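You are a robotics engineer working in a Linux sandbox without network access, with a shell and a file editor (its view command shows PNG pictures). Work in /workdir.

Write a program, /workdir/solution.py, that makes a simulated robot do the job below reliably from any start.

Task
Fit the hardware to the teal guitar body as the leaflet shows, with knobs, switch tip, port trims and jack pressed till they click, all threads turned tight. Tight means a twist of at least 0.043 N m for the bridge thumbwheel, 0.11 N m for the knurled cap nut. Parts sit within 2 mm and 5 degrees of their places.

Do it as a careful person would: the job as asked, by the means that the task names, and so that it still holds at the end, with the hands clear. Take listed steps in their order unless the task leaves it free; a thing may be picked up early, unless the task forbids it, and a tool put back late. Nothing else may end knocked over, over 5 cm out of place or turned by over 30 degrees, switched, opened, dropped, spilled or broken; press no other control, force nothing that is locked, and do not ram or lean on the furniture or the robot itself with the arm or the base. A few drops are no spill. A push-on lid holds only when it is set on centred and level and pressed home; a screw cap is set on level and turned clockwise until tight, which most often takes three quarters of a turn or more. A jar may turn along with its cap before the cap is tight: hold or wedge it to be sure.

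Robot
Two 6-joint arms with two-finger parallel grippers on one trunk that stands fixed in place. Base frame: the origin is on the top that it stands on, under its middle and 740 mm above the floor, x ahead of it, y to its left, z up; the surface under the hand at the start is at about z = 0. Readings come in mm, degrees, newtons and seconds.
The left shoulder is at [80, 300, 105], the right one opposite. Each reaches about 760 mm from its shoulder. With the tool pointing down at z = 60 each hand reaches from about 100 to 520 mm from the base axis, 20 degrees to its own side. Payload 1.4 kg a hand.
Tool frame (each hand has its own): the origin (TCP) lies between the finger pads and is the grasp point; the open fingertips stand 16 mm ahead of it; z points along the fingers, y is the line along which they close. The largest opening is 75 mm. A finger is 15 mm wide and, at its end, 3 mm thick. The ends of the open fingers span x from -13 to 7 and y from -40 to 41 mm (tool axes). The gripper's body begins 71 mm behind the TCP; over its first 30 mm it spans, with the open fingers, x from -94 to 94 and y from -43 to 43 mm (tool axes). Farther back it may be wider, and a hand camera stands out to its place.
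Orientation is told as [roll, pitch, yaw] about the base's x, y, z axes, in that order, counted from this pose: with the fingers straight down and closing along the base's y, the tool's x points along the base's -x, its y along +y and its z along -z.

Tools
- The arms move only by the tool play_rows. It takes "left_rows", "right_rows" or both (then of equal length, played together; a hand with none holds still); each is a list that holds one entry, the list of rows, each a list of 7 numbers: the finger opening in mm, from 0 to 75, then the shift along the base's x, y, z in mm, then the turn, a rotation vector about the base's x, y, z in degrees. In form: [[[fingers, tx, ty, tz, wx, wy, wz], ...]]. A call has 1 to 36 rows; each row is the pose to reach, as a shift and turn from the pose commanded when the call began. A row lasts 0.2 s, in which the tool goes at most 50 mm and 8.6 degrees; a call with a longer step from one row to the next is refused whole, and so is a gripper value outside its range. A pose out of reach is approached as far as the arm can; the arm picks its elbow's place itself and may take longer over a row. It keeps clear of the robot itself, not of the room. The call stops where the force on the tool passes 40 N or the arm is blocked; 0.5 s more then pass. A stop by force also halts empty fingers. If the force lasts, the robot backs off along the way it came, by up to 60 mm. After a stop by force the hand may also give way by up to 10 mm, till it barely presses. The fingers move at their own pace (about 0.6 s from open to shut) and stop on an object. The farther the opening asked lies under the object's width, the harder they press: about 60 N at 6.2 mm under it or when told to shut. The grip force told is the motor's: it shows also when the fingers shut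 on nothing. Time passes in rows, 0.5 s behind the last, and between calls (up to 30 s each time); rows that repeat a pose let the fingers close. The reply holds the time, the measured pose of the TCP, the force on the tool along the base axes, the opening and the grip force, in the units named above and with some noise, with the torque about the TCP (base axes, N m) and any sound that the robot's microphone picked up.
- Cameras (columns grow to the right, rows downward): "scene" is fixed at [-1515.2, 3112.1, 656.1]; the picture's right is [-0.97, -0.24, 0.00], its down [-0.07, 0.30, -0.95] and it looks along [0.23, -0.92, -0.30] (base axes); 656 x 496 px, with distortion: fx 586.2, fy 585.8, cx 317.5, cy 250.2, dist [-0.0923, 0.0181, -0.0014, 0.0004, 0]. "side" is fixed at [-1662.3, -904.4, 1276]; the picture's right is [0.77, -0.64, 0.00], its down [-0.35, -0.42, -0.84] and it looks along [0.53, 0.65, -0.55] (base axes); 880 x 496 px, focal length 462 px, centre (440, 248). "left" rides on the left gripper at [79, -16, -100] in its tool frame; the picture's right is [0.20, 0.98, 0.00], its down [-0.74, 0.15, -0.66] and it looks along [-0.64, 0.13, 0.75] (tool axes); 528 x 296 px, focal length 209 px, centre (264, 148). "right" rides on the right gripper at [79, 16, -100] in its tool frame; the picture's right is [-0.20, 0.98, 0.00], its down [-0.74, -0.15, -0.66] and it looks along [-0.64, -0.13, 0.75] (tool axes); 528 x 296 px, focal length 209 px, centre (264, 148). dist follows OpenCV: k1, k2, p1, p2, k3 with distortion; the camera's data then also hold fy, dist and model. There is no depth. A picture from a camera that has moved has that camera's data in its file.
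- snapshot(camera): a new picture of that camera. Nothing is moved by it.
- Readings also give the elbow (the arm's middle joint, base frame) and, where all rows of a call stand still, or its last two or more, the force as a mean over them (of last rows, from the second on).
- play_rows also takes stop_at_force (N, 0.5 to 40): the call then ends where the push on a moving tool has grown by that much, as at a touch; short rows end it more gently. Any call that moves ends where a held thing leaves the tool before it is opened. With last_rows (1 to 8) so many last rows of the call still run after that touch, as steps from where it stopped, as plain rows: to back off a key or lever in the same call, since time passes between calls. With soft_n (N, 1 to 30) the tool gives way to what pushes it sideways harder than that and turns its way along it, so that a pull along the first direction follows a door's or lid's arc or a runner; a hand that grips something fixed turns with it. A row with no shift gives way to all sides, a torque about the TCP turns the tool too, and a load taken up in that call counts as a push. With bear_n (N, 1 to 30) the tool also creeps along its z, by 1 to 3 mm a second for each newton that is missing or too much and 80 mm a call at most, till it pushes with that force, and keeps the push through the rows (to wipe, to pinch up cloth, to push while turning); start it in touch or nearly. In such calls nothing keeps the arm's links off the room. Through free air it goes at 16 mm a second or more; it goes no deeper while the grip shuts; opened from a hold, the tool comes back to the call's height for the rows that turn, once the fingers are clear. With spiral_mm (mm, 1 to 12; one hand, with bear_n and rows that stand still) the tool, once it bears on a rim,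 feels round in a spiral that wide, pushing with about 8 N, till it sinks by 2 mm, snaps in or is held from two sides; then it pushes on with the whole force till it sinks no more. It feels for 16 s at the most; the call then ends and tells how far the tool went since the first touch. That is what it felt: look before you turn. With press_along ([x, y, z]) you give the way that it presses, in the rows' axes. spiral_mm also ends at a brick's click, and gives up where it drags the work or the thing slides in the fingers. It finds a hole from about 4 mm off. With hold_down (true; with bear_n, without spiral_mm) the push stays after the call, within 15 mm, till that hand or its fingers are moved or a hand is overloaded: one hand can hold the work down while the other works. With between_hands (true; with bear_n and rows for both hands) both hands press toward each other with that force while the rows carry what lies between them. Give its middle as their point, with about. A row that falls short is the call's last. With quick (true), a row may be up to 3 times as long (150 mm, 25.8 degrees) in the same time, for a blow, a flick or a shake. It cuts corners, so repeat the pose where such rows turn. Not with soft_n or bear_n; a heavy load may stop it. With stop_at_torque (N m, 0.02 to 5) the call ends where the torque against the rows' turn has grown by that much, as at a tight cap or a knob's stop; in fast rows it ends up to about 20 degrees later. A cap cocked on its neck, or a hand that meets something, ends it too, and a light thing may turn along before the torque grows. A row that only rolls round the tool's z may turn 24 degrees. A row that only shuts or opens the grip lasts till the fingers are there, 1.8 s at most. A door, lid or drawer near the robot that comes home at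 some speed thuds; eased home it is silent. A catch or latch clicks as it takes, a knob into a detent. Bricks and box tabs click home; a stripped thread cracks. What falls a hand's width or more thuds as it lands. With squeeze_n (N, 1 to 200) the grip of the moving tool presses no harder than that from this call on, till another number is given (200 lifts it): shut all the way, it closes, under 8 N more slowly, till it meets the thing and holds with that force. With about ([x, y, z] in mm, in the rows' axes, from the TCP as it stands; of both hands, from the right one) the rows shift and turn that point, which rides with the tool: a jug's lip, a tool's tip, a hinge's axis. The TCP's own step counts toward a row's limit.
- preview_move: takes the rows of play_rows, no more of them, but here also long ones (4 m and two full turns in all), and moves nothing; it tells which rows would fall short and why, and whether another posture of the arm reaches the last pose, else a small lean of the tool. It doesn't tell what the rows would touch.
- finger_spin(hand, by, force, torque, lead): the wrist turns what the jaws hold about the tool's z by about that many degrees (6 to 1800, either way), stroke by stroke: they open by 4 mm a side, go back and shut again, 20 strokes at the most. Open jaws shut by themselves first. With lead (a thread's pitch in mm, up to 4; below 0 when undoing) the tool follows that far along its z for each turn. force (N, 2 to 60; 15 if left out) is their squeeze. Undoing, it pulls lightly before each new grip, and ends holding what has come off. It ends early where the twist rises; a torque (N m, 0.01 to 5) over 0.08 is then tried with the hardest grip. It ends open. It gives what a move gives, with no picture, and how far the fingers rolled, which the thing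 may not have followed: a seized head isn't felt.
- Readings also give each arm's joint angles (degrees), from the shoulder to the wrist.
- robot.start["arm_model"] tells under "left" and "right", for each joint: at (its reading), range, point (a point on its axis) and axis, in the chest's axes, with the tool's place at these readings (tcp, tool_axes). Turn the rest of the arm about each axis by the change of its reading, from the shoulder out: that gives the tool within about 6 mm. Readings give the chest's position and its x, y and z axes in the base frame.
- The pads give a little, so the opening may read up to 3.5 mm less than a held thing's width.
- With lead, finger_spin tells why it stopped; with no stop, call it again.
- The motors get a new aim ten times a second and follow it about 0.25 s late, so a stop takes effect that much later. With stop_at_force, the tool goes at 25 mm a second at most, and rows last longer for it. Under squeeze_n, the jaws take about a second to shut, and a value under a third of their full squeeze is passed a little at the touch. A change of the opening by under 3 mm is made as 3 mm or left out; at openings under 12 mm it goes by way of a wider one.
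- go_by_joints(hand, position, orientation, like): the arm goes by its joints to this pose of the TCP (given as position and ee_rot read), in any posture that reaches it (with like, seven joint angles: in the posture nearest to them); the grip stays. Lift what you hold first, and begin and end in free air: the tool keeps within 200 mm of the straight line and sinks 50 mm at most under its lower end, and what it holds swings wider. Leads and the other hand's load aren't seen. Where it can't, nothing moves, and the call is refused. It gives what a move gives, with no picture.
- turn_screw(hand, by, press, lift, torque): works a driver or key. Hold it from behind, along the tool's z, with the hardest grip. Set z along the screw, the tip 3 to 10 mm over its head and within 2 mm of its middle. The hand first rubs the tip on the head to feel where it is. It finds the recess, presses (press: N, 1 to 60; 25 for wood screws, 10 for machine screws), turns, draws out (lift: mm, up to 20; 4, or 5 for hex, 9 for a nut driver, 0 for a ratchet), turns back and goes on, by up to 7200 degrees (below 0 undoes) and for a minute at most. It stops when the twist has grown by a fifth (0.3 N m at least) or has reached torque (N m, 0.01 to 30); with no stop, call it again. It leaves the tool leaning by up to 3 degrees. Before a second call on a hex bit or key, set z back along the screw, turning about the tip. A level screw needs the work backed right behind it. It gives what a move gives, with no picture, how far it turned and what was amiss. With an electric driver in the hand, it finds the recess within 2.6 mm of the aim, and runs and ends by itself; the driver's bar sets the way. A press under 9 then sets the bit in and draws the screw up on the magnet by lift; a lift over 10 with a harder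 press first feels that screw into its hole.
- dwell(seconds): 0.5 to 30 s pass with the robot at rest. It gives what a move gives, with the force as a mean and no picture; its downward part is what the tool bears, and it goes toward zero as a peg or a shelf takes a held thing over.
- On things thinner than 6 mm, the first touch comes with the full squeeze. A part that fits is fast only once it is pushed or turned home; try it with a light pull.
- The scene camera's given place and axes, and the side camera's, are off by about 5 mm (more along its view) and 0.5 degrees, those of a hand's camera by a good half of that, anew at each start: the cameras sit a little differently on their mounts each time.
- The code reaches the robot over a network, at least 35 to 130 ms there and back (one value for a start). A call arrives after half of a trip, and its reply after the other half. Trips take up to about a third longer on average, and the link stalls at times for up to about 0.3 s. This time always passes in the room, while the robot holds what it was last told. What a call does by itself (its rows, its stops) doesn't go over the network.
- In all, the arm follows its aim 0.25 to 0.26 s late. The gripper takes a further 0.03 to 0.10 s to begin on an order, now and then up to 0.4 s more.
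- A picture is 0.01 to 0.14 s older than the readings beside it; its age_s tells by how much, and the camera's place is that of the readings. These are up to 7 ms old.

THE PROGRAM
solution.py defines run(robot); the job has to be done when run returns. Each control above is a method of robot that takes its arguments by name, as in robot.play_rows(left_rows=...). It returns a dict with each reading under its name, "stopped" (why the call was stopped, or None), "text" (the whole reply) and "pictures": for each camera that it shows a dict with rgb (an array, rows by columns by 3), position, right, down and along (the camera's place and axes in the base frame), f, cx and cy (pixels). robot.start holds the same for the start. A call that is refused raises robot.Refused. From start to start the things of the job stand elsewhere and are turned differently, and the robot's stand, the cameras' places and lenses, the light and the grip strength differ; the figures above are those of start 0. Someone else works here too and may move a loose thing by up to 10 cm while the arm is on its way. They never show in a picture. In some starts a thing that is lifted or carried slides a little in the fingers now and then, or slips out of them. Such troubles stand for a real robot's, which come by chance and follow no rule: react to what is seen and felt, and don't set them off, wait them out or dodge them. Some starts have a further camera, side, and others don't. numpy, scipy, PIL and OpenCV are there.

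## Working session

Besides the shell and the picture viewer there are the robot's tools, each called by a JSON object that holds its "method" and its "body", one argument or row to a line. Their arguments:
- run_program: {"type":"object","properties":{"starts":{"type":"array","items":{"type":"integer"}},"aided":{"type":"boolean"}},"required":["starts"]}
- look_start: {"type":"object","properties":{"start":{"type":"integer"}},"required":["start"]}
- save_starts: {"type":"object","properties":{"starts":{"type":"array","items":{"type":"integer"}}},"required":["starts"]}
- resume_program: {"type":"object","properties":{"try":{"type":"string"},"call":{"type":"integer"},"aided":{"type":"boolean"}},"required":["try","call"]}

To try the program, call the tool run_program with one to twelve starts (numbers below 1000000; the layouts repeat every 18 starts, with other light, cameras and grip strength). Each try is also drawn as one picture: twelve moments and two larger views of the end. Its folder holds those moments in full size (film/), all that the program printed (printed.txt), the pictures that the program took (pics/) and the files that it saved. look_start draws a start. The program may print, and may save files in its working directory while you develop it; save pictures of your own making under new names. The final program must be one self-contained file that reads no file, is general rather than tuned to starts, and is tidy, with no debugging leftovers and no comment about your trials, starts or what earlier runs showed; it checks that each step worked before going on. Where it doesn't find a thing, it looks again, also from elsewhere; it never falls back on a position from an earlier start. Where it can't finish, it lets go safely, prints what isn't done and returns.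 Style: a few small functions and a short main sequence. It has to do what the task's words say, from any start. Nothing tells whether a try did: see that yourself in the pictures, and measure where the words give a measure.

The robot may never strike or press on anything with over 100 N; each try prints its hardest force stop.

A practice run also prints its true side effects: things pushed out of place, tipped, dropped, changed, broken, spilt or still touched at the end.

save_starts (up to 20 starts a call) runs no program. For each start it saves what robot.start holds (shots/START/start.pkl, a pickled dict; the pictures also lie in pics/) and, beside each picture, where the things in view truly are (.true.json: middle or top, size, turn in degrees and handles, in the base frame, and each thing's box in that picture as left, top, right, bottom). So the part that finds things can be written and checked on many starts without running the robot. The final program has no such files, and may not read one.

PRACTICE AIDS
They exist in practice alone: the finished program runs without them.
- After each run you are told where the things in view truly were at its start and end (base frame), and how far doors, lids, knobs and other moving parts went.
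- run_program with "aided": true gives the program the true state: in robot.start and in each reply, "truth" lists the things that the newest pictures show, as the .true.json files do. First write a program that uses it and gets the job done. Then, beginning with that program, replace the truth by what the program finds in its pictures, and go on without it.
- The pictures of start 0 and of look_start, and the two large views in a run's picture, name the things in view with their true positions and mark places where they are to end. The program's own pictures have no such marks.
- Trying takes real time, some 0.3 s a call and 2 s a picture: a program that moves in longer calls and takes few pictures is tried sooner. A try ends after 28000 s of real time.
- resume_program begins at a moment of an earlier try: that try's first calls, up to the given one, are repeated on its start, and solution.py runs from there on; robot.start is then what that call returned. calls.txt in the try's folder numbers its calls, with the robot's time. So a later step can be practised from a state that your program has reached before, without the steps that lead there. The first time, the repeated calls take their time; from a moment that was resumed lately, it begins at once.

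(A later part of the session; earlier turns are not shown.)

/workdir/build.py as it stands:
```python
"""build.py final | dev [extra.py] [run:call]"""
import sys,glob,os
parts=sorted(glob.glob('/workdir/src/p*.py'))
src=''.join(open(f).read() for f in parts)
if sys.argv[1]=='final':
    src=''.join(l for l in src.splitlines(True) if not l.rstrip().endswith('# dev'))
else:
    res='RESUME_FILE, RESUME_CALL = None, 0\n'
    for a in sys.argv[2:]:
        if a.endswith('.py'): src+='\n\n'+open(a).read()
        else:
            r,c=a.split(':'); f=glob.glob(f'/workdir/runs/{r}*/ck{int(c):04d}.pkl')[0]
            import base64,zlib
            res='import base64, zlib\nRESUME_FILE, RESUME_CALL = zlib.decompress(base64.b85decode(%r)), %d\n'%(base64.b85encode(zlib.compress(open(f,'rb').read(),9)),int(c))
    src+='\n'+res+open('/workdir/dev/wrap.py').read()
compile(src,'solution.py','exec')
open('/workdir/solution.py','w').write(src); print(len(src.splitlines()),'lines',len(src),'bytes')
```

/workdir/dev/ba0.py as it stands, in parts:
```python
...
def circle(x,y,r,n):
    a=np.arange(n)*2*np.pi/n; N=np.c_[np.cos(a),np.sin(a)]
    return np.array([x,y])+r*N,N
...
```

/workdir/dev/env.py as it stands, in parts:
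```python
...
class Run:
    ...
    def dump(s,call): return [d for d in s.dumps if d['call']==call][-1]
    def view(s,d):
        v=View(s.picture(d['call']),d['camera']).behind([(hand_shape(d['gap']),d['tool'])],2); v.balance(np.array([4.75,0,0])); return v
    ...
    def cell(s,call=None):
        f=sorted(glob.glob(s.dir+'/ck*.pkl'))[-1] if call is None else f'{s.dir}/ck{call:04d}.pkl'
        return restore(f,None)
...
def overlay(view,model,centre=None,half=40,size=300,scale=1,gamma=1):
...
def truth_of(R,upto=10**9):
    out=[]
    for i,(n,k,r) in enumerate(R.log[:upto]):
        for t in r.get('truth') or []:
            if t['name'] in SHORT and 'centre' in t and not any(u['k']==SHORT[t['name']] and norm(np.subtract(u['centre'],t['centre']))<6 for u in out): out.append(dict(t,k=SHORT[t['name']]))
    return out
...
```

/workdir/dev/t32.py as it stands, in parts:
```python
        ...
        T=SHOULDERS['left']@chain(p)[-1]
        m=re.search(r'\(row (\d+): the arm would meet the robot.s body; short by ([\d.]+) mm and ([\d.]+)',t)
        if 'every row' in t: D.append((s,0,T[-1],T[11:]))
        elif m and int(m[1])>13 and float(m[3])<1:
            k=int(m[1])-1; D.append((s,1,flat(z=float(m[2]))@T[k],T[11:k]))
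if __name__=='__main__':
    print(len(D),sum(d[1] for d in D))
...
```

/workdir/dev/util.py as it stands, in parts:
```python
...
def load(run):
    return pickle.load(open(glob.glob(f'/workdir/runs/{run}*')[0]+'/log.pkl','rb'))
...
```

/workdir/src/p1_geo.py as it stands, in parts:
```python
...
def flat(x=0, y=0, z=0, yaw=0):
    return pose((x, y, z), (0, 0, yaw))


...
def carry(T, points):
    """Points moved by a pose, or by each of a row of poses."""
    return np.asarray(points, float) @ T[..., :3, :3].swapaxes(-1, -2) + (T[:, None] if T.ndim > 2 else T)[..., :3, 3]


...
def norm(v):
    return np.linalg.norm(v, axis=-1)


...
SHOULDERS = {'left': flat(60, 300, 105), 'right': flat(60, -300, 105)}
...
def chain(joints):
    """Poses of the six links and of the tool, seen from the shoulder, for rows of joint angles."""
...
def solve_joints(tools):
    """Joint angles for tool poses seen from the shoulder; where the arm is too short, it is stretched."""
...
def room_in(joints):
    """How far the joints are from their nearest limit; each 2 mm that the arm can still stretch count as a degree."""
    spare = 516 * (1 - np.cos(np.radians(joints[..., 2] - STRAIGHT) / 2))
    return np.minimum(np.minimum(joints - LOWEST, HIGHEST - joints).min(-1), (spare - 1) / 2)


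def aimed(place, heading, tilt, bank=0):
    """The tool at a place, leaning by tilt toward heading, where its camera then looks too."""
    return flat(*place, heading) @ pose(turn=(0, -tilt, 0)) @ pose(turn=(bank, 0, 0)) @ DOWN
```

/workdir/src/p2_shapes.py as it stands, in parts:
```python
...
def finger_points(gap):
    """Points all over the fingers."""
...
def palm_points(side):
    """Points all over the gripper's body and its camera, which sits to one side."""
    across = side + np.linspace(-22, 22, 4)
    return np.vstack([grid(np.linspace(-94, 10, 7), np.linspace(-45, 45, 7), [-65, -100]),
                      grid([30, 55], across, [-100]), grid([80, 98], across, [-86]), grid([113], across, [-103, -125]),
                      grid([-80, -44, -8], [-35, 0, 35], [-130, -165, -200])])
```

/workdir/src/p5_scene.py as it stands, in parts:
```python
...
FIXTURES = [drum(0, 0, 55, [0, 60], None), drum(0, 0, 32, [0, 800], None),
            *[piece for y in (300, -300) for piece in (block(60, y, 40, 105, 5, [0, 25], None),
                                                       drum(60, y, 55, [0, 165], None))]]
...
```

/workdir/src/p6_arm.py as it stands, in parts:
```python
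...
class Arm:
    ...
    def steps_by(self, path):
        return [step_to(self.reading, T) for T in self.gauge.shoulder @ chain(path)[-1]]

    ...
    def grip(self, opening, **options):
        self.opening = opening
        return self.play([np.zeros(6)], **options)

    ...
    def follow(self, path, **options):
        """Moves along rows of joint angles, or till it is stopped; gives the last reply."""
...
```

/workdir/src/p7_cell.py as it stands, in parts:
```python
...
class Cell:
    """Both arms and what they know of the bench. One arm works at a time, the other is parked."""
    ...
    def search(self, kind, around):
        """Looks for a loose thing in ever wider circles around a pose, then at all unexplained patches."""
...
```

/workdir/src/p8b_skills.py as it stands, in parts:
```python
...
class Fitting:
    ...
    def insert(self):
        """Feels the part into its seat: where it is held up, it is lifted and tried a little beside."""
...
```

View /workdir/tmp/a.png

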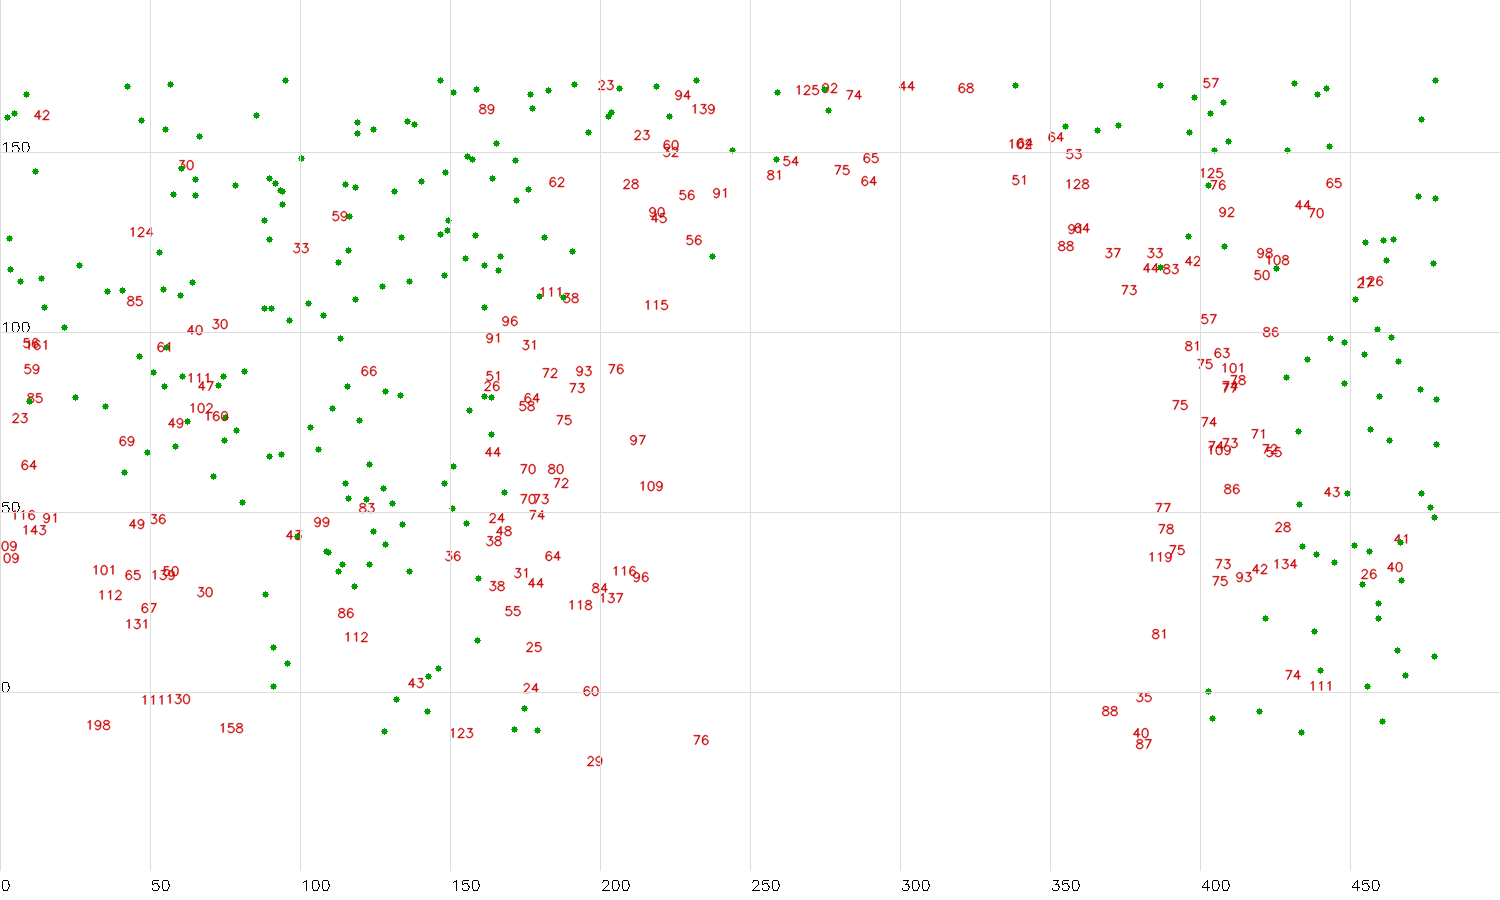

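```bash
cd /workdir; python3 - <<'EOF'
import sys; sys.path.insert(0,'/workdir/dev')
from env import *
for run in ('016_start0','018_start18'):
    R=Run(run); c=R.cell()
    for a in c.arms: print(run,a.name,a.gauge.state[0],a.gauge.state[6])
    print([t['centre'] for t in truth_of(R) if t['k']=='knob'][:6])
R=Run('018_start18')
ds=[d for d in R.dumps if 1020<=d['call']<=1045]
print([(d['call'],d['arm']) for d in ds])
ims=[overlay(R.view(d),[(FIXTURES,np.eye(4))],scale=1.3,gamma=0.7) for d in (ds[0],ds[-1])]
cv2.imwrite('/workdir/tmp/a.png',np.hstack(ims)[:,:,::-1])
EOF
```

```text
016_start0 left [-0.64  0.06 -0.41 -2.41  1.23 -0.18] [-3.63 -1.75  0.38  0.07 -0.61 -0.06]
016_start0 right [ 0.43  0.09 -0.05  0.87 -3.23  1.88] [ 6.95  5.58 -2.42  0.26 -0.86  0.04]
[[402.0, 300.0, 9.0], [556.0, 186.0, 9.0], [228.0, 298.0, 9.0], [50.0, 173.0, 9.0], [402.0, 299.0, 51.0], [254.0, 24.0, 95.0]]
018_start18 left [-0.68  0.07 -0.58 -2.31  1.14 -0.29] [-4.26 -1.22 -1.17  0.05 -0.73 -0.06]
018_start18 right [ 0.37  0.32 -0.24  0.99 -3.21  1.82] [ 4.75  5.75 -2.01  0.27 -0.91  0.03]
[[402.0, 300.0, 9.0], [556.0, 186.0, 9.0], [228.0, 298.0, 9.0], [50.0, 173.0, 9.0], [402.0, 301.0, 53.0], [256.0, 24.0, 96.0]]
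[(1022, 'left'), (1024, 'left'), (1027, 'left'), (1030, 'left'), (1033, 'left'), (1036, 'left'), (1039, 'left'), (1045, 'right')]
```

View /workdir/tmp/a.png

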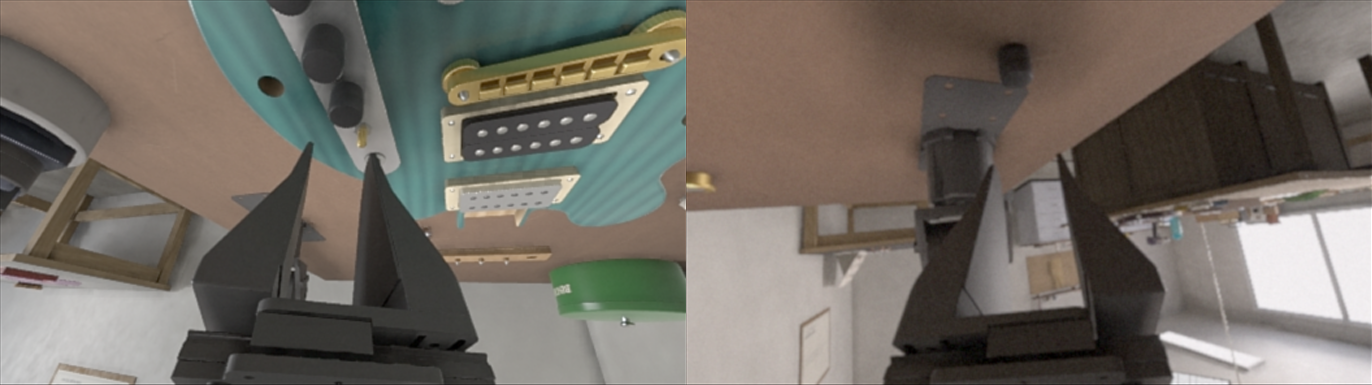

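```bash
cd /workdir; cat > dev/t33.py <<'EOF'
from t32 import *
from scipy.optimize import differential_evolution
S=[(hit,T) for s,hit,T,_ in D if 135<T[1,3]<470 and T[2,3]<85]
H=np.array([T for h,T in S if h]); F=np.array([T for h,T in S if not h])
F=np.concatenate([F]+[d[3][-1:] for d in D if d[1] and len(d[3]) and 135<d[2][1,3]<470])
print(len(H),len(F))
def dist(T,p,kind):
    x0,x1,hy,h,R,a,b=p
    if kind=='sphere': P=carry(T,[(b/3,0,a)])
    elif kind=='capsule': P=carry(T,np.linspace((0,0,a),(b,0,-60),12))
    elif kind=='two': P=carry(T,[(0,b,a),(0,-b,a)])
    elif kind=='fingers': P=carry(T,finger_points(20))
    q=np.maximum(np.maximum((x0,300-hy,-50)-P,P-(x1,300+hy,h)),0)
    return norm(q).min(1)-R
for kind in ('sphere','capsule','two','fingers'):
    def loss(p):
        dh,df=dist(H,p,kind),dist(F,p,kind)
        return -np.exp(-(dh/2.5)**2).sum()+2*np.tanh(np.maximum(-dh-2,0)/3).sum()+2*np.tanh(np.maximum(-df-1,0)/3).sum()
    r=differential_evolution(loss,[(-10,60),(60,130),(50,130),(-30,60),(0,90),(-30,25),(-40,40)],seed=1,maxiter=120,popsize=20,tol=1e-4,polish=False)
    dh=dist(H,r.x,kind); print(kind,round(r.fun,1),r.x,'exact',(abs(dh)<2.5).sum(),'viol',(dh<-3).sum(),(dist(F,r.x,kind)<-2).sum(),flush=True)
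EOF
cd dev; python3 t33.py
```

```text
97 262
sphere -59.9 [ -9.43 130.   129.99  59.98   0.04  24.99  39.89] exact 60 viol 0 0
capsule -67.7 [ -9.41 129.42 129.96  59.68   0.27  24.97  39.19] exact 70 viol 0 0
two -74.7 [ -9.98 129.81 129.98  59.97   0.04  24.97  39.99] exact 75 viol 0 0
fingers -75.5 [ -8.48 130.   130.    60.     0.1    9.49  24.05] exact 76 viol 0 0
```

```bash
cd /workdir/dev; sed -i 's/(-30,60),(0,90)/(-30,60),(12,90)/' t33.py; python3 t33.py
```

```text
97 262
sphere -19.8 [ 43.67  81.09 112.73  58.15  12.2    5.54  -5.03] exact 25 viol 0 1
capsule -21.9 [ 45.68  76.28 107.28  46.31  18.88  11.35  12.21] exact 27 viol 0 1
two -19.1 [ 46.9   75.47 108.12  49.7   18.22   8.45  -0.84] exact 25 viol 0 1
fingers -22.3 [ 35.11  81.33  92.79  47.79  12.    11.07 -26.38] exact 27 viol 0 1
```

```bash
cd /workdir; cat > dev/x5.py <<'EOF'
def trial(robot):
    cell = Cell(robot)
    arm = cell.arms[0]
    arm.follow(np.linspace(arm.joints, np.array([-20., -10, 80, 60, 0, 0]), 40))
    rng = np.random.default_rng(int(abs(robot.start['left_position'][0] * 10 + robot.start['right_position'][0] * 1000 + robot.start['right_position'][2] * 77777)))
    out = []
    for gap in (0, 35, 75):
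        arm.grip(gap); n = 0
        while n < 70:
            x, z, head, tilt = rng.uniform((10, 18, -180, -35), (120, 34, 180, 45))
            way = [(x, 115, h) for h in (220, 160, 110, 60)] + [(x, y, z) for y in np.arange(115, 216, 5)]
            J = solve_joints(inv(arm.gauge.shoulder) @ np.array([aimed(p, head, tilt) for p in way]))
            ok = room_in(J) > 4
            if not ok[:17].all(): continue
            J = J[:np.argmin(np.r_[ok, False])]; n += 1
            path = np.vstack([np.linspace(arm.joints, J[0], 13)[1:-1], J])
            path[:11, 1] -= 10 * np.sin(np.pi * np.arange(1, 12) / 12)
            try:
                r = robot._robot.preview_move(left_rows=[[[float(gap), *map(float, s)] for s in arm.steps_by(path)]])
                out.append((path, gap, r['text']))
            except robot.Refused as e:
                out.append((path, gap, 'REFUSED ' + str(e)))
    _pk.dump(out, open('prev.pkl', 'wb'))
EOF
python3 build.py dev dev/x5.py
```

```text
2135 lines 103102 bytes
```

{"method": "run_program", "body": {
  "starts": [0,18],
  "aided": true
}}

```text
start 0: the program ran to its end; ended at 26 s after 214 calls; force stops 0; side effects: none; picture: runs/019_start0/film.png
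truly, at the start (base frame, mm): open black pickup middle [153.0, -444.0, 12.0], turned 109.0 degrees; covered silver pickup middle [405.0, -410.0, 12.0], turned 73.0 degrees; pickup ring middle [280.0, -615.0, 4.0], turned 174.0 degrees; pickup ring middle [548.0, -402.0, 4.0], turned -38.0 degrees; silver tailpiece middle [409.0, 131.0, 6.0], turned -75.0 degrees; control panel middle [301.0, 213.0, 18.0], turned 19.0 degrees; black knob middle [402.0, 300.0, 9.0], turned -96.0 degrees; knurled cap nut middle [326.0, -493.0, 27.0], turned -88.0 degrees; knurled cap nut middle [366.0, -492.0, 27.0], turned -88.0 degrees; amber switch tip middle [406.0, -491.0, 29.0], turned -88.0 degrees; large port trim middle [432.0, 372.0, 8.0], turned 90.0 degrees; peg board middle [346.0, -493.0, 13.0], turned -88.0 degrees; teal guitar body middle [358.0, -99.0, 29.0], turned -90.0 degrees; hardware leaflet middle [644.0, -100.0, 133.0], turned -90.0 degrees; lid middle [615.0, -650.0, 88.0], turned -90.0 degrees; biscuit tin middle [615.0, -650.0, 43.0], turned -90.0 degrees
truly, at the end (base frame, mm): open black pickup middle [153.0, -444.0, 12.0], turned 109.0 degrees; covered silver pickup middle [405.0, -410.0, 12.0], turned 73.0 degrees; pickup ring middle [280.0, -615.0, 4.0], turned 174.0 degrees; pickup ring middle [548.0, -402.0, 4.0], turned -38.0 degrees; silver tailpiece middle [409.0, 131.0, 6.0], turned -75.0 degrees; control panel middle [301.0, 213.0, 18.0], turned 19.0 degrees; black knob middle [402.0, 300.0, 9.0], turned -96.0 degrees; knurled cap nut middle [326.0, -493.0, 27.0], turned -88.0 degrees; knurled cap nut middle [366.0, -492.0, 27.0], turned -88.0 degrees; amber switch tip middle [406.0, -491.0, 29.0], turned -88.0 degrees; large port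 trim middle [432.0, 372.0, 8.0], turned 90.0 degrees; peg board middle [346.0, -493.0, 13.0], turned -88.0 degrees; teal guitar body middle [358.0, -99.0, 29.0], turned -90.0 degrees; hardware leaflet middle [644.0, -100.0, 133.0], turned -90.0 degrees; lid middle [615.0, -650.0, 88.0], turned -90.0 degrees; biscuit tin middle [615.0, -650.0, 43.0], turned -90.0 degrees

start 18: the program ran to its end; ended at 21 s after 214 calls; force stops 0; side effects: none; picture: runs/019_start18/film.png
truly, at the start (base frame, mm): open black pickup middle [153.0, -444.0, 12.0], turned 109.0 degrees; covered silver pickup middle [405.0, -410.0, 12.0], turned 73.0 degrees; pickup ring middle [280.0, -615.0, 4.0], turned 174.0 degrees; pickup ring middle [548.0, -402.0, 4.0], turned -38.0 degrees; silver tailpiece middle [409.0, 131.0, 6.0], turned -75.0 degrees; control panel middle [301.0, 213.0, 18.0], turned 19.0 degrees; black knob middle [402.0, 300.0, 9.0], turned -96.0 degrees; knurled cap nut middle [326.0, -493.0, 27.0], turned -88.0 degrees; knurled cap nut middle [366.0, -492.0, 27.0], turned -88.0 degrees; amber switch tip middle [406.0, -491.0, 29.0], turned -88.0 degrees; large port trim middle [432.0, 372.0, 8.0], turned 90.0 degrees; peg board middle [346.0, -493.0, 13.0], turned -88.0 degrees; teal guitar body middle [358.0, -99.0, 29.0], turned -90.0 degrees; hardware leaflet middle [644.0, -100.0, 133.0], turned -90.0 degrees; lid middle [615.0, -650.0, 88.0], turned -90.0 degrees; biscuit tin middle [615.0, -650.0, 43.0], turned -90.0 degrees
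truly, at the end (base frame, mm): open black pickup middle [153.0, -444.0, 12.0], turned 109.0 degrees; covered silver pickup middle [405.0, -410.0, 12.0], turned 73.0 degrees; pickup ring middle [280.0, -615.0, 4.0], turned 174.0 degrees; pickup ring middle [548.0, -402.0, 4.0], turned -38.0 degrees; silver tailpiece middle [409.0, 131.0, 6.0], turned -75.0 degrees; control panel middle [301.0, 213.0, 18.0], turned 19.0 degrees; black knob middle [402.0, 300.0, 9.0], turned -96.0 degrees; knurled cap nut middle [326.0, -493.0, 27.0], turned -88.0 degrees; knurled cap nut middle [366.0, -492.0, 27.0], turned -88.0 degrees; amber switch tip middle [406.0, -491.0, 29.0], turned -88.0 degrees; large port trim middle [432.0, 372.0, 8.0], turned 90.0 degrees; peg board middle [346.0, -493.0, 13.0], turned -88.0 degrees; teal guitar body middle [358.0, -99.0, 29.0], turned -90.0 degrees; hardware leaflet middle [644.0, -100.0, 133.0], turned -90.0 degrees; lid middle [615.0, -650.0, 88.0], turned -90.0 degrees; biscuit tin middle [615.0, -650.0, 43.0], turned -90.0 degrees
```

```bash
cd /workdir/dev; cat > t34.py <<'EOF'
import sys; sys.path.insert(0,'/workdir/dev')
from env import *
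import re
B=[];FR=[]
for s in (0,18):
    for p,gap,t in pickle.load(open(f'/workdir/runs/019_start{s}/prev.pkl','rb')):
        T=SHOULDERS['left']@chain(p)[-1]
        m=re.search(r'\(row (\d+): the arm would meet the robot.s body; short by ([\d.]+) mm and ([\d.]+)',t)
        if 'every row' in t: FR.append((gap,T[-1]))
        elif m and int(m[1])>16 and float(m[3])<1: B.append((gap,flat(y=-min(float(m[2]),5))@T[int(m[1])-1]))
if __name__=='__main__':
    print(len(B),len(FR))
    im=np.full((700,1500,3),255,np.uint8)
    for o,(name,f) in enumerate((('tcp',lambda g,T:T[:3,3]),('tip',lambda g,T:carry(T,(0,0,16))),('far finger',lambda g,T:max(carry(T,[(0,g/2,16),(0,-g/2,16)]),key=lambda p:p[1])))):
        for g,T in B:
            x,y,z=f(g,T); cv2.circle(im,(int(o*500+(x+20)*3),int(690-(y-100)*5)),3,{0:(0,0,255),35:(0,160,0),75:(255,0,0)}[g],-1)
        cv2.putText(im,name,(o*500+20,20),0,0.6,(0,0,0))
        for x in range(0,140,20): cv2.putText(im,str(x),(o*500+(x+20)*3,695),0,0.4,(0,0,0))
    for y in range(110,240,10): cv2.putText(im,str(y),(0,690-(y-100)*5),0,0.4,(0,0,0)); cv2.line(im,(30,690-(y-100)*5),(1500,690-(y-100)*5),(225,225,225))
    cv2.imwrite('/workdir/tmp/a.png',im)
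EOF
python3 t34.py
```

```text
198 0
```

View /workdir/tmp/a.png

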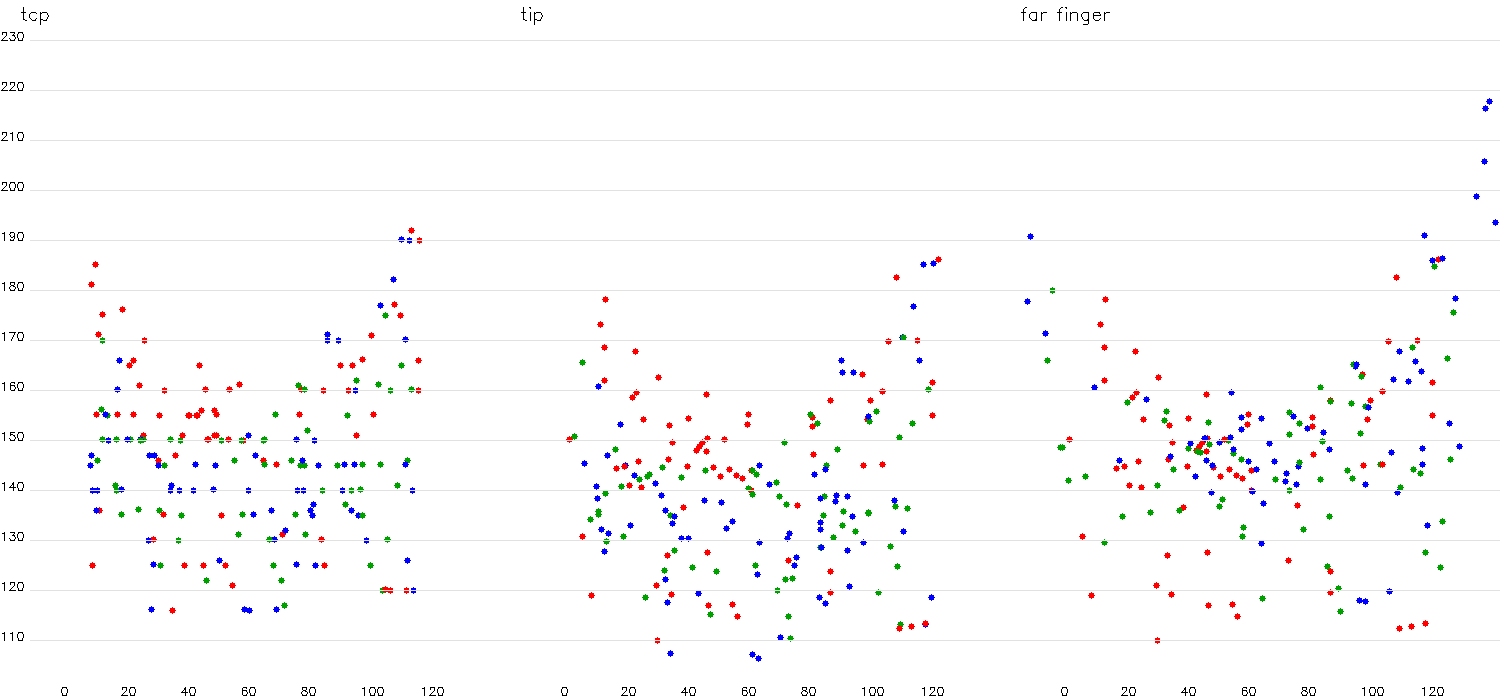

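```bash
cd /workdir/dev; cat > t35.py <<'EOF'
from env import *
import t32,t34
from scipy.optimize import differential_evolution
H=[(20,T) for s,h,T,_ in t32.D if h]+[(g,T) for g,T in t34.B]
F=[(20,T) for s,h,T,_ in t32.D if not h]+[(20,d[3][-1]) for d in t32.D if d[1] and len(d[3])]+[(g,flat(y=-5)@T) for g,T in t34.B]
def pts(L):
    P=np.array([carry(T,np.vstack([finger_points(g)[::3],finger_points(g)[2::12],palm_points(-16)])) for g,T in L]); P[...,1]=abs(P[...,1]); return P.astype(np.float32)
nf=len(finger_points(20)[::3])+len(finger_points(20)[2::12])
PH,PF=pts(H),pts(F); print(PH.shape,PF.shape)
def caps(p): return [((p[0],300-p[1],p[2]),(p[0],300+p[1],p[2]),p[3]),((60,300,0),(60,300,p[4]),p[5]),((0,0,0),(0,0,900),p[6]),((0,0,0),(0,0,p[7]),p[8])]
def dist(P,p,each=False):
    d=[]
    for a,b,r in caps(p):
        q=P-np.clip(P,np.float32(a),np.float32(b)); e=np.sqrt((q*q).sum(-1)); e[:,nf:]-=p[9]; d.append(e.min(1)-r)
    return np.array(d) if each else np.min(d,0)
def loss(p):
    dh,df=dist(PH,p),dist(PF,p)
    return np.tanh(np.maximum(dh,0)/8).sum()+np.tanh(np.maximum(-df,0)/8).sum()+np.tanh(np.maximum(-dh,0)/8).sum()*0.5
r=differential_evolution(loss,[(50,70),(50,110),(-20,30),(40,90),(60,200),(40,110),(30,90),(0,90),(40,110),(-15,15)],seed=1,maxiter=45,popsize=8,tol=1e-4,polish=False)
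dh,df=dist(PH,r.x),dist(PF,r.x); print(r.fun,r.x); q=[1,5,25,50,75,90,95,99]
print('hits',np.percentile(dh,q)); print('free',np.percentile(df,q)); print(np.bincount(dist(PH,r.x,True).argmin(0)))
for k in np.argsort(-dh)[:14]: print(round(dh[k]),H[k][0],H[k][1][:3,3].round(),H[k][1][:3,0],H[k][1][:3,2])
EOF
time python3 t35.py
```

```text
(409, 239, 3) (733, 239, 3)
238.94333716777012 [ 60.62  92.26  15.22  48.83 129.11  60.43  30.5    5.97  56.53 -14.7 ]
hits [-25.26 -14.46  -4.85  -0.85   3.3    5.87   8.18  16.39]
free [-20.71 -12.55  -0.19   5.89  21.91  41.43  54.38  83.63]
[201 134  66   8]
51 20 [ -19. -116.   46.] [-0.86  0.23 -0.46] [ 0.44 -0.12 -0.89]
45 20 [132. 113.  59.] [0.87 0.04 0.49] [ 0.49  0.02 -0.87]
30 20 [ 76.  71. 160.] [ 0.85 -0.29  0.44] [ 0.41 -0.14 -0.9 ]
19 20 [155. 214.  24.] [-0.56  0.75  0.35] [-0.21  0.28 -0.94]
17 20 [150. 223.  33.] [-0.89 -0.37 -0.28] [ 0.26  0.11 -0.96]
15 20 [-19. 198.  29.] [-0.99  0.14 -0.1 ] [ 0.09 -0.01 -1.  ]
14 20 [141. 357. 128.] [-0.8  -0.54 -0.26] [ 0.21  0.14 -0.97]
14 20 [142. 340.  52.] [-0.23 -0.97  0.09] [-0.02 -0.09 -1.  ]
13 20 [125. 231.  57.] [-1.    0.05 -0.05] [ 0.05 -0.   -1.  ]
13 20 [141. 210.  29.] [ 0.88  0.46 -0.13] [-0.11 -0.06 -0.99]
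12 20 [  2. 138.  43.] [-0.81 -0.49  0.33] [-0.28 -0.17 -0.94]
12 20 [  5. 431.  75.] [-0.92  0.35  0.19] [-0.17  0.07 -0.98]
11 20 [138. 229.  56.] [-0.87 -0.48 -0.13] [ 0.11  0.06 -0.99]
11 20 [ 16. 386.  82.] [ 0.25 -0.9   0.36] [ 0.1  -0.35 -0.93]
real	2m16.249s
user	2m5.799s
sys	0m8.865s
```

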